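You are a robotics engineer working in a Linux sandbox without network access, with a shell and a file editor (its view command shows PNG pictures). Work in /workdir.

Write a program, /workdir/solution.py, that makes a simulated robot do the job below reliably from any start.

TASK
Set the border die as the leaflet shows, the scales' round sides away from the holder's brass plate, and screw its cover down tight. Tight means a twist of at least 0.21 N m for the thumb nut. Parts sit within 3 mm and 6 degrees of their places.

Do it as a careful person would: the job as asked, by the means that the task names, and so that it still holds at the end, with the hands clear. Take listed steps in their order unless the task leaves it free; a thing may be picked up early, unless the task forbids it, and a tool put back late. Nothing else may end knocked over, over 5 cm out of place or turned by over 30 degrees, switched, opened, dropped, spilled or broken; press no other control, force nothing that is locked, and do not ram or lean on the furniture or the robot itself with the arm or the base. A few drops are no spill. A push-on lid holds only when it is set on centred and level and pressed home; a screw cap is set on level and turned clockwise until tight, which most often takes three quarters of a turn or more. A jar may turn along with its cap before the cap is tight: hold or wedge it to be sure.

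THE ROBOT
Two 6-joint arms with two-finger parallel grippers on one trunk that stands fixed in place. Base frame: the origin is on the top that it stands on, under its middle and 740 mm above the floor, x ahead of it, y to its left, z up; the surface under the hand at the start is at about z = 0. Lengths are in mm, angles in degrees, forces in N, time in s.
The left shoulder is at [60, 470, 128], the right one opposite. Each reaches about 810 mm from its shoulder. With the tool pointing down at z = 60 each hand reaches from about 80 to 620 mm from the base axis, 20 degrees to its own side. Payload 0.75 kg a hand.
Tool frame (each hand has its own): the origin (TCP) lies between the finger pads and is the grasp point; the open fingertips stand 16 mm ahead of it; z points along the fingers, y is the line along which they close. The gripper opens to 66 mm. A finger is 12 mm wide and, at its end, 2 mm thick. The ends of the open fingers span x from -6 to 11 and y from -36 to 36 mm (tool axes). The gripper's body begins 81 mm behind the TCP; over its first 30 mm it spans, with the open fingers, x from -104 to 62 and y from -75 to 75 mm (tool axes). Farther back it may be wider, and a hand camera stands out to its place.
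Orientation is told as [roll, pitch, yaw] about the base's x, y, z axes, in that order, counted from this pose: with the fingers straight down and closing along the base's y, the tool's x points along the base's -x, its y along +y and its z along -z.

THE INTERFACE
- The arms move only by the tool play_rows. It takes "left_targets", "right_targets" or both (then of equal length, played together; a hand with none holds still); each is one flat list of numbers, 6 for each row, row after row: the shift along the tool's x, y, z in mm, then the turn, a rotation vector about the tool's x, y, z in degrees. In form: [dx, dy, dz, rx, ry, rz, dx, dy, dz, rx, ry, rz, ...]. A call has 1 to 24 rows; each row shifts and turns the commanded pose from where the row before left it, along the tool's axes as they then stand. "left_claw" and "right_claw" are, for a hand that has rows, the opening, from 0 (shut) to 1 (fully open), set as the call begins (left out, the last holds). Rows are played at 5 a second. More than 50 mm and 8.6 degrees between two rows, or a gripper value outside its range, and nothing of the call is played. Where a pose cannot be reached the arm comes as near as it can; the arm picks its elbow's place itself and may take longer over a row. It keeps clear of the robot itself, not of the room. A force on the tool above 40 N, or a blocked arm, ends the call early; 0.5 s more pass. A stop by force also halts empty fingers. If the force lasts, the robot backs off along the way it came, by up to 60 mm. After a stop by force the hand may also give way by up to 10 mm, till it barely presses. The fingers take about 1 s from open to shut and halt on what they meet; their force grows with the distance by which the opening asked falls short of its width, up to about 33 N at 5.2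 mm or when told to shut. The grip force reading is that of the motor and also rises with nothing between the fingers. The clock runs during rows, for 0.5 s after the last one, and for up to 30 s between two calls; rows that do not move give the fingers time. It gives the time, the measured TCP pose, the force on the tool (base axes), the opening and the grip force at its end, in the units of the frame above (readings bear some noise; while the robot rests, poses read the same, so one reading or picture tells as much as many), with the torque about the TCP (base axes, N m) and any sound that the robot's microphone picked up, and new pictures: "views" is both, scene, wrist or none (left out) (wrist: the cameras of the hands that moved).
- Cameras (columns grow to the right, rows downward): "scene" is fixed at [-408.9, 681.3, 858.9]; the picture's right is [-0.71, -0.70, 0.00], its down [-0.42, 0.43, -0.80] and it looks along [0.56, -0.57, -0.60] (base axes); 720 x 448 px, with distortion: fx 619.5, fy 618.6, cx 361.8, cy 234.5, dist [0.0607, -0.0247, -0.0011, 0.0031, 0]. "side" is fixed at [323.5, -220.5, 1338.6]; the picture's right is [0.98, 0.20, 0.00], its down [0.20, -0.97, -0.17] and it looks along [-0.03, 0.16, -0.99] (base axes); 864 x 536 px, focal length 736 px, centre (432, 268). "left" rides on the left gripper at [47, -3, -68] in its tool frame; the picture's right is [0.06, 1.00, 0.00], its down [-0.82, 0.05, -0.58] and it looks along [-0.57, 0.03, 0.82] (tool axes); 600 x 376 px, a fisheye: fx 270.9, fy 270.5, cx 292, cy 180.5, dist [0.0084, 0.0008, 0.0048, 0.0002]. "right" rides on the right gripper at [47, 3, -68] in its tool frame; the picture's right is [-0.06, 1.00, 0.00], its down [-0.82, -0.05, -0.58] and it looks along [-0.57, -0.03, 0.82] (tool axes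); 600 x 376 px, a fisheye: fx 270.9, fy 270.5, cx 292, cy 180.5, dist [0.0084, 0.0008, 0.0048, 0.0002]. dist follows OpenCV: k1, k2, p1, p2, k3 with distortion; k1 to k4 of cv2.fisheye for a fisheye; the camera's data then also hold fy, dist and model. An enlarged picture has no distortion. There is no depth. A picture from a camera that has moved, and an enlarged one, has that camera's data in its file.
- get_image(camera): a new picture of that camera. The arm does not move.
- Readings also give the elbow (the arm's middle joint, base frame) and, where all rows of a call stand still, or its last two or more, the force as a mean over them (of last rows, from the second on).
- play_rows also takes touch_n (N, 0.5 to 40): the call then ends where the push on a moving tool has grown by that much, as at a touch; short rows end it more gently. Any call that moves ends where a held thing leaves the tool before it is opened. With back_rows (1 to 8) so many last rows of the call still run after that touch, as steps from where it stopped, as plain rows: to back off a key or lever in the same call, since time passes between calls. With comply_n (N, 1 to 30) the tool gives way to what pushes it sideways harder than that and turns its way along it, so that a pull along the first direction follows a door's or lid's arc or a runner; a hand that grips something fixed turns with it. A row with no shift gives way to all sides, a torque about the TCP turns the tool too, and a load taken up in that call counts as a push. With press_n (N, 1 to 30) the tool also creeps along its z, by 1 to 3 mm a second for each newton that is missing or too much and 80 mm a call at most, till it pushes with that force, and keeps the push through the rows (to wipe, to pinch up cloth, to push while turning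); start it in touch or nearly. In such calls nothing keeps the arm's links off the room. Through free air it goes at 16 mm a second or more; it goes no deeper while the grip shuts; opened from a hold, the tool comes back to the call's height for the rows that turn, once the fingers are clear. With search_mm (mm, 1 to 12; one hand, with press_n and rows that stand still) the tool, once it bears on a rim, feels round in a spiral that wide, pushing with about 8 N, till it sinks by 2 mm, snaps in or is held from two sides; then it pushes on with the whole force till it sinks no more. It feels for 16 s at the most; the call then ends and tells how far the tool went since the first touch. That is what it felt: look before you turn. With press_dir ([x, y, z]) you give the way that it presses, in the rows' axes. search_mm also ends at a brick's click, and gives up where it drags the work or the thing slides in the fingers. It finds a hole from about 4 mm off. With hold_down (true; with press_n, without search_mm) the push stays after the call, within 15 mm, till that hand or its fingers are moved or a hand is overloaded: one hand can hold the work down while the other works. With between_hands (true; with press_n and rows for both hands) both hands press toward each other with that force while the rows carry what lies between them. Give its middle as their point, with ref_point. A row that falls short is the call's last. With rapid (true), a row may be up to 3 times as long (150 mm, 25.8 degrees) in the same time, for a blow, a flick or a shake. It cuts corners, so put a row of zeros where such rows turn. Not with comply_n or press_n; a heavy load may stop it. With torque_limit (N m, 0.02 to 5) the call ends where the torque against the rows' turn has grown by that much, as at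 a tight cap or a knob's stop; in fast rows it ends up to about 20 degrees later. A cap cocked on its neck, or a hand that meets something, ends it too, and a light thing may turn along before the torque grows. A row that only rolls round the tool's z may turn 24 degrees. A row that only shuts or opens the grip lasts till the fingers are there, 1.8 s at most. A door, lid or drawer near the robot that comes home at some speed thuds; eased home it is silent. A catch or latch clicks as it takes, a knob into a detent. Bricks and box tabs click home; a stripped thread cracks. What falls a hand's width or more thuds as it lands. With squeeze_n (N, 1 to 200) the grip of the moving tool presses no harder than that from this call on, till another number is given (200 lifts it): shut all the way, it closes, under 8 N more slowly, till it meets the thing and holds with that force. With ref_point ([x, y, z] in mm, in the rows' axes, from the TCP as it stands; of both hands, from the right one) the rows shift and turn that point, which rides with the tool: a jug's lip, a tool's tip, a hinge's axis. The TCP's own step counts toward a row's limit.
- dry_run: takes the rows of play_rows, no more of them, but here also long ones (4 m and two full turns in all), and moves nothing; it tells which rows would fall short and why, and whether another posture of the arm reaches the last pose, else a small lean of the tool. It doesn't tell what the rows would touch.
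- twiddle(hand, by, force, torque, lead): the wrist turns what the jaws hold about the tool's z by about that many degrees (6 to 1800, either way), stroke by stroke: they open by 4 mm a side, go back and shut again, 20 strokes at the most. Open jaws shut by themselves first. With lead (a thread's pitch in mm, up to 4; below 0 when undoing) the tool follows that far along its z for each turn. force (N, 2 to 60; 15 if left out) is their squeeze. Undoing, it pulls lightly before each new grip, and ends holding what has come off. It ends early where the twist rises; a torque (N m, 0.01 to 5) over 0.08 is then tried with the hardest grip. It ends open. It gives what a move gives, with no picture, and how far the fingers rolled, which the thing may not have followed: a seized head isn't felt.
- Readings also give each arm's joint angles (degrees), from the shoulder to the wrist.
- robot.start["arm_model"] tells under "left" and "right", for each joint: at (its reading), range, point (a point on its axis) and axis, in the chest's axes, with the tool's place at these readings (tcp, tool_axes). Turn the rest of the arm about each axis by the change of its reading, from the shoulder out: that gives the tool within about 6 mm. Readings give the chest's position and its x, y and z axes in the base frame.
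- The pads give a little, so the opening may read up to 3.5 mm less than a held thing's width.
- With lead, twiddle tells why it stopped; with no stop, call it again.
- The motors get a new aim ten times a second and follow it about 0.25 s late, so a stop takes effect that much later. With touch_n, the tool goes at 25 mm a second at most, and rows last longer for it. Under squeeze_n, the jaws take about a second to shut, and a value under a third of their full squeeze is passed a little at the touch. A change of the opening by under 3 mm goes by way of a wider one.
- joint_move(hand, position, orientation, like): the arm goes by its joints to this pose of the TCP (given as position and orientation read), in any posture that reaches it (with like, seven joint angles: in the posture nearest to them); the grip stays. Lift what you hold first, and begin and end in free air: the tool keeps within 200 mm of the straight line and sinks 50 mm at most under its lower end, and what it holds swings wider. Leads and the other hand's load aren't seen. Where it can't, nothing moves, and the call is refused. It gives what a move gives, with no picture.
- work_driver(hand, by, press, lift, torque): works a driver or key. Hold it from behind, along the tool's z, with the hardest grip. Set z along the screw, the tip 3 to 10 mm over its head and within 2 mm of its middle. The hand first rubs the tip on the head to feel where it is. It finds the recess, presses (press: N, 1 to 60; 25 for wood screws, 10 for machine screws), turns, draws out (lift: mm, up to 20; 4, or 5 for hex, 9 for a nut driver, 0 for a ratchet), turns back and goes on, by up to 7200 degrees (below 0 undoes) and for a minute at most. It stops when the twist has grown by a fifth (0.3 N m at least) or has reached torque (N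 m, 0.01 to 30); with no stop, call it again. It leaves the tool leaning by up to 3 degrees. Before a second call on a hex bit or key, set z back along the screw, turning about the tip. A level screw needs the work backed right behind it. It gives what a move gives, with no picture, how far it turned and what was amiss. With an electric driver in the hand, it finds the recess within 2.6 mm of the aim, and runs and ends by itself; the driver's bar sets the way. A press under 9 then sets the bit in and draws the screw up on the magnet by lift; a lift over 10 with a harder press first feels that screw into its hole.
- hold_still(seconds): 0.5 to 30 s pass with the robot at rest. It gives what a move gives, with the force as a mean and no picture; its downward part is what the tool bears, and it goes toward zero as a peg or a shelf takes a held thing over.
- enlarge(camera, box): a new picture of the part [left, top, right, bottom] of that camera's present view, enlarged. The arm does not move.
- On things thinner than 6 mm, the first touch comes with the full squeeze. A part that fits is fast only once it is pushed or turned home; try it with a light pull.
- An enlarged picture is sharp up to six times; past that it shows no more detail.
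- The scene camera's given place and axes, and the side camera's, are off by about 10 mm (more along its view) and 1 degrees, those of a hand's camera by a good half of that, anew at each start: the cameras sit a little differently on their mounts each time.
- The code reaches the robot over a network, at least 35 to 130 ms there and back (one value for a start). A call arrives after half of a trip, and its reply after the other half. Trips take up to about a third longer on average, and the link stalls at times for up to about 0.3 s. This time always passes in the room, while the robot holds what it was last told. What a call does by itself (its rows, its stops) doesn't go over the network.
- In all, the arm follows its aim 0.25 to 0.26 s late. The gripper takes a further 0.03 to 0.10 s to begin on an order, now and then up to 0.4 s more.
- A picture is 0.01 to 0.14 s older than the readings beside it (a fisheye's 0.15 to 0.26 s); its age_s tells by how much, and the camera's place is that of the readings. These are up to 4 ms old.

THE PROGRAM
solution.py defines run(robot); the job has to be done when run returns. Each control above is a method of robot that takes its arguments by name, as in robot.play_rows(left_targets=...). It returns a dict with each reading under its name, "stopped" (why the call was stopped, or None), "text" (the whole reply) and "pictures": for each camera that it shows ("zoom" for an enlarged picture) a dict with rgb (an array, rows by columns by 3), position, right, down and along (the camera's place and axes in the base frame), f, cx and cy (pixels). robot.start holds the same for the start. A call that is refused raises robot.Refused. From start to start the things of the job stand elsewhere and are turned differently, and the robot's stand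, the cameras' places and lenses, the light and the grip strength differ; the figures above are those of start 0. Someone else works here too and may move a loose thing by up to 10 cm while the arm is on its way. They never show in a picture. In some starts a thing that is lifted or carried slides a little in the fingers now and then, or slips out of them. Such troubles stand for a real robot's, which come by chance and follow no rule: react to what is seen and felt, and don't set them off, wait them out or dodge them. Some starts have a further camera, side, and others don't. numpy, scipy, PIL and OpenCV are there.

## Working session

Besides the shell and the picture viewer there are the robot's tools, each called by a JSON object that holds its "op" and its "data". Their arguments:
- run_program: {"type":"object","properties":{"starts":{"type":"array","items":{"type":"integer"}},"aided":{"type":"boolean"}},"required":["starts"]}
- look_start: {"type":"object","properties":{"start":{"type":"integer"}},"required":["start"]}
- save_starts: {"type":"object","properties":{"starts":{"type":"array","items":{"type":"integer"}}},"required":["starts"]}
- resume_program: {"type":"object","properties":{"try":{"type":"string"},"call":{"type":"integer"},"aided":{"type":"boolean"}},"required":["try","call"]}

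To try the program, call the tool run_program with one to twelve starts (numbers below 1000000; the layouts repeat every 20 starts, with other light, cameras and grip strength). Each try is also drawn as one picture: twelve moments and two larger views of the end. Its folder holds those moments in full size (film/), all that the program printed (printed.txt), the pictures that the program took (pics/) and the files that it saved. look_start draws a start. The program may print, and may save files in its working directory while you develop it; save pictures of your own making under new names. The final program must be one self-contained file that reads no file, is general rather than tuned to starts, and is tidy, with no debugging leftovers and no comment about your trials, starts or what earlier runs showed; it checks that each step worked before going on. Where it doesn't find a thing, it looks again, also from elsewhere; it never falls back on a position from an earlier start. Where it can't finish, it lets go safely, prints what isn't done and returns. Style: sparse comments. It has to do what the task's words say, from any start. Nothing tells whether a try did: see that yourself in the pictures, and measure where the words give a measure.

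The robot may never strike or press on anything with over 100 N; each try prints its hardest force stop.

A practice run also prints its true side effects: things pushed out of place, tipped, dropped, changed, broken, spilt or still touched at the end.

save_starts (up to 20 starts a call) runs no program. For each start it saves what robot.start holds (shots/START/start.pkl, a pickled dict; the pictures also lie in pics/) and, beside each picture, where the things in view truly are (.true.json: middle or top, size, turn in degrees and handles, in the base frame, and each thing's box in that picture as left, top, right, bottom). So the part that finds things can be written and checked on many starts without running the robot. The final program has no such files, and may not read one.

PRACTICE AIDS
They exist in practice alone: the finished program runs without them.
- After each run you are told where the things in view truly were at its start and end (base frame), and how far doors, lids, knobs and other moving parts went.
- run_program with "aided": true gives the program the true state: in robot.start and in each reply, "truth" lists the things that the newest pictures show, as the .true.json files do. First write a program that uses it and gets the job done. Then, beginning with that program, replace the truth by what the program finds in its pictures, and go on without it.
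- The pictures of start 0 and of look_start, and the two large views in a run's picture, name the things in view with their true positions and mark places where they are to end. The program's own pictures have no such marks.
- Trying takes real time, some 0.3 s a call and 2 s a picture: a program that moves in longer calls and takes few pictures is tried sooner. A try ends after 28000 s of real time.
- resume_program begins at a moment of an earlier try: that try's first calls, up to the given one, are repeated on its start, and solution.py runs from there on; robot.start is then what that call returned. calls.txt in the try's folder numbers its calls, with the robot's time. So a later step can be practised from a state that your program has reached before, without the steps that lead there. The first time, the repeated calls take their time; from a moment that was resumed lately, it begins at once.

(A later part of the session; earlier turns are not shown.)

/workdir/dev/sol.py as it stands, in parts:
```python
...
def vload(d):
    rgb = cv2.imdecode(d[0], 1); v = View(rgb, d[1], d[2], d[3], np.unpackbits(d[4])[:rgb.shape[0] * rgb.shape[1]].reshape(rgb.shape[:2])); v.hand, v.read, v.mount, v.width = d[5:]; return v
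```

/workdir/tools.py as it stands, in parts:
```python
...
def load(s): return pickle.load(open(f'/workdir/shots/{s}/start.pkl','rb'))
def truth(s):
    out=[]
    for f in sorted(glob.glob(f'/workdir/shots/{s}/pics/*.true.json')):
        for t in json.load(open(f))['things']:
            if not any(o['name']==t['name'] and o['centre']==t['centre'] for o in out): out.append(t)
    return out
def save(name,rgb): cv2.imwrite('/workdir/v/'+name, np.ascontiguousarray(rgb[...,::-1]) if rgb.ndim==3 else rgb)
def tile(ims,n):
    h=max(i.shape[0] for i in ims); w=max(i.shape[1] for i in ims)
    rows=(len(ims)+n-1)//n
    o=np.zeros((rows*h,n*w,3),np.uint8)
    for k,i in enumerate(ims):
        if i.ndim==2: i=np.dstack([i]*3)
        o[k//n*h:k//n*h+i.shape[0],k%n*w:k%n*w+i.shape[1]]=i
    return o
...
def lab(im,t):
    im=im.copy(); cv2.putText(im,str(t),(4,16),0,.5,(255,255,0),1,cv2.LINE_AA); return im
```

```bash
cd /workdir; ls; ls src dev runs; cat build.sh; cat src/p1.py
```

```text
D.pkl
__pycache__
build.sh
dev
fing.pkl
hold.pkl
items.pkl
parfit.py
pics
runs
shots
solution.py
src
start0
t1.py
t2.py
t3.py
t4.py
t5.py
t6.py
t7.py
t8.py
t9.py
tools.py
v
dev:
__pycache__
base.py
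hook.py
kin.py
sol.py
vis.py
x1.py

runs:
002_start0
002_start4
003_start0
004_start0
004_start4
004_start5
005_start4
006_start2
006_start5

src:
p1.py
p2.py
p3.py
p4.py
#!/bin/bash
# build.sh [experiment file]: joins the parts into solution.py
cd /workdir; cat src/p?.py dev/hook.py > dev/sol.py; cat dev/sol.py $1 > solution.py; python3 -m py_compile solution.py
"""Sets the border die: six dies into the holder, the cover over them, both thumb nuts tight.

All measuring is done with the hand cameras, by fitting edge models of the parts to enlarged
pictures. Views of the holder calibrate each arm. Lengths are in mm, angles in radians, and
poses are 4 x 4 matrices.
"""
from functools import cached_property

import cv2
import numpy as np
from numpy.linalg import inv, norm
from scipy.spatial.transform import Rotation

DEG = np.pi / 180
EX, EY, EZ = np.eye(3)
DOWN = np.diag([-1.0, 1.0, -1.0])

# The holder's frame: origin on the board under its middle, x away from the brass plate.
ORDER = ("red", "blue", "green", "yellow", "blue", "red")
POCKETS = (65.0, 39.0, 13.0, -13.0, -39.0, -65.0)
STUDS = (98.0, -98.0)
BOARD_TOP = 12.0
RIM, POCKET_FLOOR, STUD_TOP = 22.3, 8.0, 59.0
SHOULDER, DIE_TOP = 23.0, 46.0
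COVER_TOP, NUT_TOP = 9.0, 26.0

# Parts of a hand camera's picture to enlarge.
WIDE, MIDDLE, NEAR, WHOLE = (100, 0, 500, 150), (150, 0, 450, 188), (180, 0, 420, 190), (140, 60, 460, 340)


# ---------------------------------------------------------------- poses

def pose(p=(0, 0, 0), R=np.eye(3)):
    T = np.eye(4)
    T[:3, :3], T[:3, 3] = R, p
    return T


def rot(v):
    return cv2.Rodrigues(np.asarray(v, float))[0]


def rotvec(R):
    return Rotation.from_matrix(R).as_rotvec()


def shift(x=0.0, y=0.0, z=0.0):
    return pose((x, y, z))


def turn(v):
    return pose(R=rot(v))


def twist(d):
    return pose(d[:3], rot(d[3:]))


def untwist(T):
    return np.r_[T[:3, 3], rotvec(T[:3, :3])]


def apply(T, X):
    return np.asarray(X, float) @ T[:3, :3].T + T[:3, 3]


def unit(v):
    return v / (norm(v, axis=-1, keepdims=True) + 1e-12)


def squared(R):
    U, _, V = np.linalg.svd(R)
    return U @ V


def tilt(T):
    return np.arccos(np.clip(T[2, 2], -1, 1))


def heading(T):
    return np.arctan2(T[1, 0] - T[0, 1], T[0, 0] + T[1, 1])


def spread(mm, deg):
    """Weights of a prior on a pose, from its standard deviations."""
    return np.diag(1 / np.r_[np.ones(3) * mm, np.ones(3) * deg * DEG] ** 2)


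# ---------------------------------------------------------------- shapes

def rect(x0, x1, y0, y1):
    return np.array([[x0, y0], [x1, y0], [x1, y1], [x0, y1]], float)


def square(w, y=0.0):
    return rect(-w / 2, w / 2, y - w / 2, y + w / 2)


def circle(r, y=0.0, n=24):
    a = np.arange(n) * 2 * np.pi / n
    return np.c_[r * np.cos(a), y + r * np.sin(a)]


def corners(poly, *heights):
    return np.array([[x, y, z] for z in heights for x, y in poly])


def solid(poly, z0, z1):
    """The planes (normal, offset) of a prism."""
    d = unit(np.roll(poly, -1, 0) - poly)
    n = np.c_[d[:, 1], -d[:, 0]]
    return np.r_[np.c_[n, np.zeros(len(n)), (n * poly).sum(1)], [[0, 0, 1, z1], [0, 0, -1, -z0]]]


def hidden(solids, eye, X, grow):
    out = np.zeros(len(X), bool)
    for planes in solids:
        d = (X - eye) @ planes[:, :3].T
        t = (planes[:, 3] + grow - planes[:, :3] @ eye) / np.where(abs(d) < 1e-9, 1e-9, d)
        out |= np.where(d < 0, t, 0).max(1).clip(0) < np.where(d >= 0, t, 1).min(1).clip(None, 1)
    return out


class Shape:
    """Convex solids, and samples of their edges: point, tangent, two face normals, weight, outline only."""

    def __init__(self, step):
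        self.step, self.rows, self.solids, self.points = step, [], [], np.zeros((0, 3))

    def edge(self, a, b, n1=EZ, n2=EZ, weight=1.0, outline=False):
        a, b = np.array(a, float), np.array(b, float)
        n = max(1, round(norm(b - a) / self.step))
        for t in (np.arange(n) + 0.5) / n:
            self.rows.append(np.r_[a + t * (b - a), unit(b - a), n1, n2, weight, outline])

    def rim(self, poly, z, weight=1.0, facing=EZ):
        for a, b in zip(poly, np.roll(poly, -1, 0)):
            self.edge([*a, z], [*b, z], facing, facing, weight)
        return self

    def prism(self, poly, z0, z1, top=1.0, side=1.0, foot=1.0):
        planes = solid(poly, z0, z1)
        normals = planes[:-2, :3]
        for a, b, n, m in zip(poly, np.roll(poly, -1, 0), normals, np.roll(normals, 1, 0)):
            if top:
                self.edge([*a, z1], [*b, z1], n, EZ, top)
            if foot:
                self.edge([*a, z0], [*b, z0], n, -EZ, foot)
            if side:
                self.edge([*a, z0], [*a, z1], n, m, side, len(poly) > 8)
        self.solids.append(planes)
        self.points = np.r_[self.points, corners(poly, z0, z1)]
        return self

    @cached_property
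    def table(self):
        return np.array(self.rows)


def holder_shape():
    s = Shape(4).prism(rect(-23.95, 23.95, -116, 116), 0, RIM, foot=0.4)
    s.prism(rect(-25.3, -15, -40, 40), 1, 23.1, foot=0, side=0)
    for y in POCKETS:
        s.rim(square(20.86, y), RIM)
    for y in STUDS:
        s.prism(circle(3.9, y, 16), RIM, STUD_TOP - 1.2, top=0.15, foot=0)
    return s


def cover_shape():
    s = Shape(4).prism(rect(-18.85, 18.85, -114, 114), 0.2, 8.8, foot=0.6)
    s.rim(rect(-8.7, 8.7, -74.3, 74.3), 8.8)
    for y in STUDS:
        s.rim(circle(4.8, y, 12), 8.8)
    return s


HEAD = corners(square(15.4), SHOULDER, 44.7)
FOOT = corners(square(19.5), 0.3, 22.7)
ARC = np.linspace(0, np.pi, 11)
EMBLEMS = {"red": np.c_[6.75 * np.cos(ARC), 11.1 * np.sin(ARC) - 5.3][:, ::-1] * [1, -1],
           "blue": circle(6.2, 0, 16), "yellow": circle(6.9, 0, 4), "green": circle(5.0, 0, 8)}


def die_shape(kind):
    """The scale's round side is along x."""
    s = Shape(2).prism(square(19.5), 0.3, 22.7, 0.5, 0.5, 0.5).prism(square(15.4), 22.7, 44.7)
    if kind != "green":
        s.prism(EMBLEMS[kind], 44.7, DIE_TOP, side=0, foot=0.4)
    if kind == "blue":
        s.rim(circle(3.75, 0, 10), DIE_TOP)
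    return s


def nut_shape():
    s = Shape(2).prism(circle(14.6), 14, 25.6).prism(circle(9.5), 0.3, 14, top=0)
    return s.rim(circle(4.4, 0, 14), 25.6, 1.5).rim(circle(4.4, 0, 14), 0.3, 1.5, -EZ)


def finger_outline(width, side):
    """What the hand's camera sees of one finger, from its root round the tip and back."""
    points = np.array([[-25.7, 6.6, -50], [-1.6, 0, 16.1], [8.4, 0, 16], [8.4, 1.6, 16], [12.6, 11.2, -5.3],
                       [19.5, 26, -40]])
    return (points + [0, width / 2 - 0.13, 0]) * [1, side, 1]


def finger_shape(width):
    s = Shape(1.5)
    for side in (-1, 1):
        points = finger_outline(width, side)[:5]
        points[0] += 0.3 * (points[1] - points[0])
            s.edge(a, b, -EZ, -EZ)
    return s


HOLDER = holder_shape()
SHAPES = {kind: die_shape(kind) for kind in EMBLEMS} | {"nut": nut_shape(), "cover": cover_shape()}
```

```bash
cd /workdir; cat src/p2.py
```

```text
# ---------------------------------------------------------------- pictures

class View:
    """A pinhole picture. `pose` is the camera's; fits work on poses of parts in the camera's frame."""

    def __init__(self, rgb, f, centre, camera, free=None):
        self.rgb, self.f, self.centre, self.pose = rgb, f, np.array(centre, float), camera
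        self.free = np.ones(rgb.shape[:2], np.uint8) if free is None else free

    @cached_property
    def tone(self):
        return cv2.GaussianBlur(np.log(self.rgb.astype(np.float32) + 25), (0, 0), 0.8)

    @cached_property
    def grain(self):
        """Each pixel's edge direction, doubled, with a length that saturates for a clear edge."""
        gx, gy = cv2.Sobel(self.tone, -1, 1, 0) / 8, cv2.Sobel(self.tone, -1, 0, 1) / 8
        xx, yy, xy = (gx * gx).sum(2), (gy * gy).sum(2), (gx * gy).sum(2)
        field = np.dstack([xx - yy, 2 * xy]) * (self.free / (xx + yy + 0.05 ** 2))[..., None]
        return cv2.GaussianBlur(field.astype(np.float32), (0, 0), 1.0)

    def pixel(self, X):
        return X[..., :2] / np.maximum(X[..., 2:], 1) * self.f + self.centre

    def project(self, X):
        return self.pixel(apply(inv(self.pose), X))

    def ray(self, u):
        d = (np.asarray(u, float) - self.centre) / self.f
        return unit(np.concatenate([d, np.ones(d.shape[:-1] + (1,))], -1) @ self.pose[:3, :3].T)

    def on_plane(self, u, z):
        d = self.ray(u)
        return self.pose[:3, 3] + d * (z - self.pose[2, 3]) / np.minimum(d[..., 2:], -0.05)

    def shows(self, u, margin=3):
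        h, w = self.free.shape
        x, y = np.clip(u, 0, [w - 1, h - 1]).astype(int).T
        return (u > margin).all(-1) & (u < [w - 1 - margin, h - 1 - margin]).all(-1) & (self.free[y, x] > 0)

    def mask_fingers(self, mount, width):
        for side in (-1, 1):
            points = finger_outline(width, side)
            points = np.r_[points, [points[-1] + [0, 150 * side, 0], points[0] + [0, 150 * side, 0]]]
            outline = np.round(self.pixel(apply(inv(mount), points))).astype(np.int32)
            cv2.fillPoly(self.free, [outline], 0)
            cv2.polylines(self.free, [outline], True, 0, 9)

    def from_above(self, z, scale, half):
        """The picture as a camera at the same place, looking straight down, would take it."""
        camera = pose(self.pose[:3, 3], DOWN)
        f, n = scale * (camera[2, 3] - z), int(2 * half * scale)
        K = np.array([[self.f, 0, self.centre[0]], [0, self.f, self.centre[1]], [0, 0, 1]])
        H = K @ self.pose[:3, :3].T @ DOWN @ inv([[f, 0, n / 2], [0, f, n / 2], [0, 0, 1]])
        rgb = cv2.GaussianBlur(self.rgb, (0, 0), max(0.3, 0.5 * self.f / f))
        rgb = cv2.warpPerspective(rgb, H, (n, n), flags=cv2.INTER_LINEAR | cv2.WARP_INVERSE_MAP)
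        free = cv2.warpPerspective(self.free, H, (n, n), flags=cv2.INTER_NEAREST | cv2.WARP_INVERSE_MAP)
        free[np.tensordot(H[2, 1::-1], np.indices((n, n)), 1) + H[2, 2] < 0.1] = 0
        return View(rgb, f, (n / 2, n / 2), camera, cv2.erode(free, np.ones((7, 7))))

    def samples(self, shape, T, others=()):
        t, eye = shape.table, inv(T)[:3, 3]
        first, second = (((eye - t[:, :3]) * t[:, k:k + 3]).sum(1) > 0 for k in (6, 9))
        t = t[np.where(t[:, 13] > 0, first != second, first | second)]
        X = apply(T, t[:, :3])
        t = t[(X[:, 2] > 20) & self.shows(self.pixel(X))]
        t = t[~hidden(shape.solids, eye, t[:, :3], -0.15)]
        for other, place in others:
            t = t[~hidden(other.solids, inv(place)[:3, 3], apply(inv(place) @ T, t[:, :3]), 0.8)]
        return t

    def lines(self, t, T):
        X = apply(T, t[:, :3])
        u = self.pixel(X)
        d = unit(self.pixel(X + 0.1 * t[:, 3:6] @ T[:3, :3].T) - u)
        return X, u, d, np.c_[-d[:, 1], d[:, 0]]

    def scores(self, shape, T, span, others=()):
        """How well the shape's edges agree with the picture, for shifts of up to `span` pixels."""
        t = self.samples(shape, T, others)
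        if len(t) < 10:
            return np.zeros((2 * span + 1, 2 * span + 1), np.float32)
        _, u, _, n = self.lines(t, T)
        u = np.round(u).astype(int)
        low, size = u.min(0), np.ptp(u, axis=0) + 1
        pattern = np.zeros((size[1], size[0], 2), np.float32)
        doubled = np.c_[n[:, 0] ** 2 - n[:, 1] ** 2, 2 * n[:, 0] * n[:, 1]]
        np.add.at(pattern, tuple((u - low).T[::-1]), doubled * t[:, 12:13] / t[:, 12].sum())
        move = np.array([[1, 0, span - low[0]], [0, 1, span - low[1]]], float)
        field = cv2.warpAffine(self.grain, move, tuple(size + 2 * span), flags=cv2.INTER_NEAREST)
        return cv2.matchTemplate(field, pattern, cv2.TM_CCORR)

    def slide(self, shape, T, span, others=()):
        """The best score within `span` pixels, and the pose shifted there."""
        scores = self.scores(shape, T, span, others)
        at = np.array(np.unravel_index(scores.argmax(), scores.shape))[::-1] - span
        depth = apply(T, shape.table[:, :3].mean(0))[2]
        return float(scores.max()), shift(*(at * depth / self.f)) @ T

    def match(self, t, T, reach):
        """For each sample, the offset to the nearest clear edge across it and that edge's strength."""
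        X, u, d, n = self.lines(t, T)
        k = np.arange(-int(2.5 * reach) - 3, int(2.5 * reach) + 4.0)
        profile = sum(cv2.remap(self.tone, ((u + j * d)[:, None] + k[:, None] * n[:, None]).astype(np.float32),
                                None, cv2.INTER_LINEAR, borderMode=cv2.BORDER_REPLICATE) for j in (-2, 0, 2)) / 3
        g, k = norm(profile[:, 2:] - profile[:, :-2], axis=2), k[2:-2]
        a, b, c = g[:, :-2], g[:, 1:-1], g[:, 2:]
        strength = b ** 2 / (b ** 2 + 0.08 ** 2) * ((b >= a) & (b >= c))
        i = (strength * (1 + 0.25 * np.minimum(b, 1)) * np.exp(-0.5 * (k / (1.5 * reach)) ** 2)).argmax(1)
        a, b, c, strength = (v[np.arange(len(i)), i] for v in (a, b, c, strength))
        return X, n, k[i] + np.clip(0.5 * (a - c) / np.minimum(a - 2 * b + c, -1e-6), -0.5, 0.5), strength

    def fit(self, shape, T, prior, reaches=(6, 4, 3, 2, 1.5, 1, 1), others=(), expected=None):
        """Returns the fitted pose, the share of edges that were found, and the fit's own weights."""
        expected = T if expected is None else expected
        quality, H = 0.0, np.zeros((6, 6))
        for reach in reaches:
            t = self.samples(shape, T, others)
            if len(t) < 12:
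                return T, 0.0, np.zeros((6, 6))
            X, n, off, strength = self.match(t, T, reach)
            G = np.c_[n, -(n * X[:, :2]).sum(1) / X[:, 2]] * (self.f / X[:, 2:]) @ T[:3, :3]
            J = np.c_[G, np.cross(t[:, :3], G)]
            w = t[:, 12] * strength / (1 + (off / (0.7 * reach)) ** 2) / (4 * reach)
            H = (J.T * w) @ J
            T = T @ twist(np.linalg.solve(H + prior, J.T @ (w * off) + prior @ untwist(inv(T) @ expected)))
            quality = (t[:, 12] * strength * (abs(off) < 1.5)).sum() / t[:, 12].sum()
        return T, quality, H

    def colour(self, X):
        """The median colour at points given in the camera's frame."""
        u = self.pixel(X)
        x, y = np.round(u[self.shows(u, 1)]).astype(int).T
        return np.median(self.rgb[y, x], axis=0) + 1 if len(x) else np.ones(3)


def search_flat(view, shape, z, top, headings):
    """Poses (best first) at which a long level part may lie on height z."""
    above = view.from_above(z + top, 0.6, 330)
    under = inv(above.pose) @ shift(*above.pose[:2, 3], z)
    blank = View(above.rgb, above.f, above.centre, above.pose)
    blank.grain = above.grain
    found = sorted((blank.slide(shape, under @ turn(a * EZ), 170) for a in headings), key=lambda s: -s[0])
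    return [above.pose @ T for _, T in found[:3]]
```

```bash
cd /workdir; cat src/p3.py src/p4.py dev/hook.py dev/x1.py tools.py
```

```text
# ---------------------------------------------------------------- arms

class Trouble(Exception):
    """A step did not work; the caller may try it anew."""


class Arm:
    """One arm. Joint angles here are true ones: the readings plus the calibrated offsets."""

    JOINTS = [0, 1, 3, 4, 5, 6]
    PLAY = np.array([0.35, 1.0, 0.8, 0.2, 0.35, 0.4]) * DEG  # how far friction holds a joint off its aim
    RAISE = np.array([0, -1, 0, 0, 1, 0])

    def __init__(self, robot, name):
        self.robot, self.name, self.side = robot, name, 1 if name == "left" else -1
        start = robot.start
        model, chest = start["arm_model"][name], np.array(start["chest position"], float)
        self.zero, self.limits = (np.array(model[key])[self.JOINTS] * DEG for key in ("at", "range"))
        self.pivots = np.array(model["point"])[self.JOINTS] + chest
        self.axes = unit(np.array(model["axis"])[self.JOINTS])
        self.tool = pose(model["tcp"] + chest, squared(np.transpose(model["tool_axes"])))
        self.offset, self.read, self.sag = np.zeros(6), self.zero, np.zeros(6)
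        self.note(start)
        self.aim = self.read
        self.given_mount = inv(self.fk(self.read)) @ self.camera_of(start["pictures"][name])
        self.mount = self.finger_mount = self.given_mount

    @staticmethod
    def camera_of(picture):
        return pose(picture["position"], squared(np.transpose([picture[k] for k in ("right", "down", "along")])))

    def chain(self, q):
        R, t, axes, pivots = np.eye(3), np.zeros(3), [], []
        for axis, pivot, angle in zip(self.axes, self.pivots, q - self.zero):
            axes.append(R @ axis)
            pivots.append(R @ pivot + t)
            R = R @ rot(axis * angle)
            t = pivots[-1] - R @ pivot
        return pose(t, R) @ self.tool, np.array(axes), np.array(pivots)

    def fk(self, q):
        return self.chain(q)[0]

    def solve(self, T, q):
        for _ in range(25):
            now, axes, pivots = self.chain(q)
            error = np.r_[T[:3, 3] - now[:3, 3], 200 * rotvec(T[:3, :3] @ now[:3, :3].T)]
            if abs(error).max() < 0.01:
                return q
            J = np.c_[np.cross(axes, now[:3, 3] - pivots), 200 * axes]
            step = np.linalg.solve(J @ J.T + 10 * np.eye(6), J @ error)
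            q = q + step / max(1, abs(step).max() / 0.5)
        return None

    def ik(self, T):
        """Joint angles for a pose, or None where it lies too near the arm's limits."""
        wrist = apply(T, [0, 0, -200]) - self.pivots[1]
        if norm(wrist) > 599:
            return None
        q = np.array([np.arctan2(-self.side * wrist[1], wrist[0]), 0.5, 1.1, 0, 1.5, 0])
        q[5] = rotvec(self.fk(q)[:3, :3].T @ T[:3, :3]) @ self.tool[:3, :3].T @ self.axes[5]
        q = self.solve(T, q)
        if q is None:
            return None
        q = (q + np.pi) % (2 * np.pi) - np.pi
        read = q - self.offset
        inside = (read > self.limits[:, 0] + 4 * DEG).all() and (read < self.limits[:, 1] - 4 * DEG).all()
        return q if inside and read[2] > 16 * DEG and read[4] > 12 * DEG else None

    def note(self, reply):
        self.reply = reply
        angles = Rotation.from_euler("xyz", reply[self.name + "_orientation"], degrees=True)
        guess = np.array(reply[self.name + "_joint angles"])[self.JOINTS] * DEG
        q = self.solve(pose(reply[self.name + "_position"], angles.as_matrix() @ DOWN), guess)
        self.read = guess if q is None else q
        self.width = reply[self.name + "_width"]
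        return reply

    @property
    def q(self):
        return self.read + self.offset

    @property
    def pose(self):
        return self.fk(self.q)

    def play(self, aims, claw=None, **options):
        """Plays the rows that take the commanded joints through `aims`; returns why it stopped, if it did."""
        for first in range(0, len(aims), 24):
            poses = [self.fk(q) for q in [self.aim, *aims[first:first + 24]]]
            rows = [untwist(inv(a) @ b) / [1, 1, 1, DEG, DEG, DEG] for a, b in zip(poses, poses[1:])]
            call = {self.name + "_targets": np.round(rows, 5).ravel().tolist(), **options}
            if claw is not None:
                call[self.name + "_claw"] = float(np.clip(claw / 66, 0, 1))
            self.note(self.robot.play_rows(**call))
            self.aim = aims[first:first + 24][-1]
            if self.reply["stopped"]:
                self.aim = self.read - self.sag
                return self.reply["stopped"]
        return None

    def steps(self, path, mm):
        """Commanded joints, a row apart, along true joint angles."""
        aims = [self.aim]
        for q in path:
            start, goal = aims[-1], q - self.offset - self.sag
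            poses = [self.fk(start + (goal - start) * k / 6) for k in range(7)]
            d = np.array([untwist(inv(a) @ b) for a, b in zip(poses, poses[1:])])
            n = int(6 * max(norm(d[:, :3], axis=1).max() / mm, norm(d[:, 3:], axis=1).max() / (7.5 * DEG))) + 1
            aims += [start + (goal - start) * (k + 1) / n for k in range(n)]
        return aims[1:]

    def follow(self, path, mm=35, **options):
        aims = self.steps(path, mm)
        return self.play(aims + [aims[-1]] * 2, **options)

    def shake(self, n=10):
        """A fading wiggle of the aim, which leaves each joint in the middle of its friction."""
        return [self.aim + self.PLAY * 1.5 * (1 - k / (n + 1)) * (-1) ** k for k in range(n)] + [self.aim]

    def picture(self, box, masked=True):
        picture = self.robot.enlarge(camera=self.name, box=list(box))["pictures"]["zoom"]
        read = self.solve(self.camera_of(picture) @ inv(self.given_mount), self.read)
        self.read = self.read if read is None else read
        view = View(picture["rgb"], picture["f"], (picture["cx"] - 0.5, picture["cy"] - 0.5), self.pose @ self.mount)
        view.arm, view.read = self, self.read
        if masked:
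            view.mask_fingers(self.mount, self.width)
        return view


def calibrate(arms, sightings, holder):
    """Fits the arms' joint offsets and camera mounts, and the holder's place, to sightings of the holder."""
    size = 12 * len(arms) + 4
    each = np.r_[np.array([1.2, 1.5, 1.5, 2.5, 2.0, 2.0]) * DEG, [0.5] * 3, [0.25 * DEG] * 3]
    prior = 1 / np.r_[np.tile(each, len(arms)), 300, 300, 0.7, 3] ** 2
    for round_ in range(4):
        now = np.concatenate([np.r_[a.offset, untwist(a.mount @ inv(a.finger_mount))] for a in arms]
                             + [[0, 0, holder[2, 3] - BOARD_TOP, 0]])
        H, g = np.diag(prior), -prior * now
        for arm, read, seen, weights in sightings:
            tool, axes, pivots = arm.chain(read + arm.offset)
            place = tool @ arm.mount @ seen
            error = untwist(inv(place) @ holder)
            axes, pivots = np.r_[axes, tool[:3, :3].T], np.r_[pivots, [tool[:3, 3]] * 3]
            turns = np.c_[np.cross(axes, place[:3, 3] - pivots), axes]
            J, k = np.zeros((size, 6)), 12 * arms.index(arm)
            J[k:k + 6], J[k + 6:k + 9, :3], J[k + 9:k + 12] = turns[:6], tool[:3, :3].T, turns[6:]
            J[-4:-1, :3], J[-1, 5] = -np.eye(3), -1
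            J = (J.reshape(size, 2, 3) @ place[:3, :3]).reshape(size, 6)
            W = inv(inv(weights / 4 + spread(30, 10)) + inv(spread(0.6, 0.15)))
            if round_ > 1:
                W /= 1 + error @ W @ error / 25
            H, g = H + J @ W @ J.T, g + J @ W @ error
        step = np.linalg.solve(H, g)
        for arm, d in zip(arms, step[:-4].reshape(-1, 12)):
            arm.offset, arm.mount = arm.offset + d[:6], twist(d[6:]) @ arm.mount
        holder = shift(*step[-4:-1]) @ holder @ turn(step[-1] * EZ)
    return holder


# ---------------------------------------------------------------- the job

class Job:
    def __init__(self, robot):
        self.robot = robot
        self.arms = [Arm(robot, "left"), Arm(robot, "right")]
        self.holder, self.sightings = None, []

    def park(self, arm):
        arm.follow([arm.ik(pose([300, 420 * arm.side, 270], DOWN))], claw=66)

    def vantage(self, arm, point, distance, yaw, lean=(0, 0)):
        """Joint angles from which the camera sees a point just above the fingertips."""
        best = None
        outward = unit((point - arm.pivots[1]) * [1, 1, 0])
        for extra in (0, 8, 16, 24, 32):
            for spin in (0, 20, -20, 45, -45, 90, -90, 180):
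                R = rot(np.cross(outward, EZ) * extra * DEG) @ rot([*lean, 0]) @ rot((yaw + spin * DEG) * EZ) @ DOWN
                cost = extra + abs(spin) / 2
                if best is None or cost < best[0]:
                    q = arm.ik(pose(point - R @ (arm.mount[:3, 3] + [-0.03 * distance, 0, distance]), R))
                    if q is not None:
                        best = cost, q

    def find_mount(self, arm):
        """Where the camera really sits, from its view of the open fingers."""
        view, fingers = arm.picture(WHOLE, masked=False), finger_shape(arm.width)
        given = inv(arm.given_mount)
        tries = sorted((view.slide(fingers, shift(z=z) @ given, 70) for z in range(-18, 19, 2)), key=lambda s: -s[0])
        fits = [view.fit(fingers, T, spread(8, 0.6), expected=given) for _, T in tries[:3]]
        T, quality, _ = max(fits, key=lambda f: f[1])
        log("mount", arm.name, quality, untwist(inv(given @ arm.given_mount @ T) @ arm.given_mount @ T), inv(T)[:3, 3], rotvec((inv(T) @ given)[:3, :3]) / DEG)
        if quality > 0.7:
            arm.mount = arm.finger_mount = inv(T)
        return quality > 0.7

    def sight(self, view, T, weights):
        self.sightings.append((view.arm, view.read, T, weights))
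        self.holder = calibrate(self.arms, self.sightings, self.holder)

    def find_holder(self, view):
        fits = []
        for place in search_flat(view, HOLDER, BOARD_TOP, RIM, np.arange(0, 360, 3) * DEG):
            for flip in (0, np.pi):
                T = inv(view.pose) @ place @ turn(flip * EZ)
                T, quality, weights = view.fit(HOLDER, T, spread(20, 5), (8, 6, 6, 4, 3, 2, 1.5, 1, 1))
                plate, plain = (view.colour(apply(T, corners(rect(x - 2, x + 2, -25, 25), RIM))) for x in (-20, 20))
                if plate[0] / plate[2] > 1.15 * plain[0] / plain[2]:
                    fits.append((quality, T, weights))
        quality, T, weights = max(fits, key=lambda f: f[0], default=(0, None, None))
        log("holder", quality)
        if quality < 0.5:
            return False
        if self.holder is None:
            self.holder = pose((view.pose @ T)[:3, 3], rot(heading(view.pose @ T) * EZ))
        self.sight(view, T, weights)
        return True

    def track_holder(self, view, span=30):
        _, T = view.slide(HOLDER, inv(view.pose) @ self.holder, span)
        T, quality, weights = view.fit(HOLDER, T, spread(10, 3))
        log("track", round(quality, 2), untwist(inv(self.holder) @ view.pose @ T) / [1, 1, 1, DEG, DEG, DEG])
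        if quality > 0.5:
            self.sight(view, T, weights)
        return quality > 0.5

    def calibrate_arm(self, arm):
        mounted = found = False
        for x, y in ((300, 70), (320, 0), (240, 140), (380, 180), (220, 0), (300, 260)):
            arm.follow([self.vantage(arm, np.array([x, y * arm.side, 30]), 250, 0)], claw=66)
            mounted = mounted or self.find_mount(arm)
            found = mounted and self.find_holder(arm.picture(WIDE))
            if found:
                break
        if not found:
            raise Trouble("the holder was not found")
        for y, distance, yaw, lean in ((20, 200, 25, (0, 0)), (30, 160, -50, (0, 14)), (40, 150, -10, (-16, -12)),
                                       (10, 190, 60, (10, -18)), (30, 150, 95, (0, 0))):
            point = apply(self.holder, [0, y * arm.side, RIM])
            q = self.vantage(arm, point, distance, yaw * DEG, np.array(lean) * [arm.side, 1] * DEG)
            if q is not None:
                arm.follow([q])
                view = arm.picture(WIDE if distance < 170 else MIDDLE)
                if not self.track_holder(view):
                    self.find_holder(view)


import pickle as _pickle, time as _time
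np.set_printoptions(precision=2, suppress=True, linewidth=200)
_LOG = []
def log(*a):
    if not _LOG: _LOG.append(open('log.txt', 'w'))
    print(*[round(float(x), 2) if isinstance(x, (float, np.floating)) else x for x in a], file=_LOG[0], flush=True)
class Log:
    def __init__(s, robot):
        s.r = robot; s.start = robot.start; s.Refused = robot.Refused; s.f = open('log.pkl', 'wb'); s.n = 0; s.put('start', {}, robot.start)
    def put(s, n, kw, r):
        r = dict(r)
        if 'pictures' in r: r['pictures'] = {c: {k: (v if k != 'rgb' else cv2.imencode('.png', v, [cv2.IMWRITE_PNG_COMPRESSION, 1])[1]) for k, v in p.items()} for c, p in r['pictures'].items()}
        _pickle.dump((n, kw, r), s.f); s.f.flush()
    def __getattr__(s, n):
        def f(**kw):
            r = getattr(s.r, n)(**kw); s.n += 1; s.put(n, kw, r)
            if n == 'enlarge': log('  [pic %d]' % s.n)
            if r.get('stopped'): log('  [%d stopped: %s]' % (s.n, r['stopped']))
            return r
        return f
def keep(name, obj):
    with open(name + '.pkl', 'ab') as f: _pickle.dump(obj, f)
def vdump(v): return (cv2.imencode('.png', v.rgb)[1], v.f, v.centre, v.pose, np.packbits(v.free), v.arm.name, v.read, v.arm.mount, v.arm.width)
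def vload(d):
    rgb = cv2.imdecode(d[0], 1); v = View(rgb, d[1], d[2], d[3], np.unpackbits(d[4])[:rgb.shape[0] * rgb.shape[1]].reshape(rgb.shape[:2])); v.hand, v.read, v.mount, v.width = d[5:]; return v
def run(robot):
    robot=Log(robot); job=Job(robot)
    for a in job.arms: job.park(a)
    tr={}
    for a in job.arms:
        job.calibrate_arm(a); log(a.offset/DEG,job.holder[:3,3],heading(job.holder)/DEG)
        for x,y in ((95,75),(-80,75),(-80,240),(110,240)):
            q=job.vantage(a,apply(job.holder,[x,y*a.side,20]),270,0); a.follow([q]); v=a.picture(WIDE); keep('survey',vdump(v))
        job.park(a)
    keep('holder',job.holder); log('cpu',_time.process_time())
import pickle, json, glob, numpy as np, cv2
def load(s): return pickle.load(open(f'/workdir/shots/{s}/start.pkl','rb'))
def truth(s):
    out=[]
    for f in sorted(glob.glob(f'/workdir/shots/{s}/pics/*.true.json')):
        for t in json.load(open(f))['things']:
            if not any(o['name']==t['name'] and o['centre']==t['centre'] for o in out): out.append(t)
    return out
def save(name,rgb): cv2.imwrite('/workdir/v/'+name, np.ascontiguousarray(rgb[...,::-1]) if rgb.ndim==3 else rgb)
def tile(ims,n):
    h=max(i.shape[0] for i in ims); w=max(i.shape[1] for i in ims)
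    rows=(len(ims)+n-1)//n
    o=np.zeros((rows*h,n*w,3),np.uint8)
    for k,i in enumerate(ims):
        if i.ndim==2: i=np.dstack([i]*3)
        o[k//n*h:k//n*h+i.shape[0],k%n*w:k%n*w+i.shape[1]]=i
    return o
import sys; sys.path.insert(0,'/workdir/dev')
from base import readlog
def pics(run):
    return [(i,c,p) for i,(n,kw,r) in enumerate(readlog(run)) for c,p in r.get('pictures',{}).items()]
def lab(im,t):
    im=im.copy(); cv2.putText(im,str(t),(4,16),0,.5,(255,255,0),1,cv2.LINE_AA); return im
```

```bash
cd /workdir; cat > t10.py <<'E'
import sys; sys.path.insert(0,'dev')
from sol import *
from tools import *
def loads(f):
    o=[]
    with open(f,'rb') as h:
        while True:
            try: o.append(pickle.load(h))
            except EOFError: return o
vs=[vload(d) for d in loads('runs/006_start2/survey.pkl')]
print(vs[0].rgb.shape, vs[0].f)
save('s.png',tile([lab(v.rgb,v.hand) for v in vs],4))
for t in truth(2): print(t['name'],t['centre'],{k:v for k,v in t.items() if k not in('name','centre','box','size')})
E
python3 t10.py
```

```text
(600, 600, 3) 269.5
red scale die [183.0, 46.0, 23.0] {'yaw': -75.0, 'tilt': 0, 'foot_top_z': [0.0, 46.0]}
blue ring die [156.0, -149.0, 10.0] {'yaw': -108.0, 'tilt': 90, 'foot_top_z': [0.0, 20.0]}
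green star die [314.0, -374.0, 23.0] {'yaw': -146.0, 'tilt': 0, 'foot_top_z': [0.0, 46.0]}
yellow diamond die [214.0, 126.0, 35.0] {'yaw': 70.0, 'tilt': 0, 'foot_top_z': [12.0, 58.0]}
blue ring die [295.0, -290.0, 35.0] {'yaw': -44.0, 'tilt': 0, 'foot_top_z': [12.0, 58.0]}
red scale die [439.0, 107.0, 35.0] {'yaw': 71.0, 'tilt': 0, 'foot_top_z': [12.0, 58.0]}
slotted cover [402.0, -70.0, 25.0] {'yaw': -90.0, 'tilt': 0, 'foot_top_z': [20.0, 29.0]}
thumb nut [323.0, 104.0, 25.0] {'yaw': 125.0, 'tilt': 0, 'foot_top_z': [12.0, 38.0]}
thumb nut [186.0, -296.0, 14.0] {'yaw': 7.0, 'tilt': 71, 'foot_top_z': [-5.0, 32.0]}
unfinished tray [375.0, 425.0, 21.0] {'yaw': -150.0, 'tilt': 0, 'foot_top_z': [0.0, 42.0]}
tumbler [306.0, -432.0, 29.0] {'yaw': -90.0, 'tilt': 0, 'foot_top_z': [0.0, 58.0]}
tumbler [225.0, -432.0, 29.0] {'yaw': -90.0, 'tilt': 0, 'foot_top_z': [0.0, 58.0]}
tumbler [306.0, -513.0, 29.0] {'yaw': -90.0, 'tilt': 0, 'foot_top_z': [0.0, 58.0]}
tumbler [225.0, -513.0, 29.0] {'yaw': -90.0, 'tilt': 0, 'foot_top_z': [0.0, 58.0]}
die holder [294.0, -70.0, 42.0] {'yaw': -90.0, 'tilt': 0, 'foot_top_z': [12.0, 71.0]}
cream work board [320.0, -70.0, 10.0] {'yaw': -90.0, 'tilt': 0, 'foot_top_z': [0.0, 20.0]}
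```

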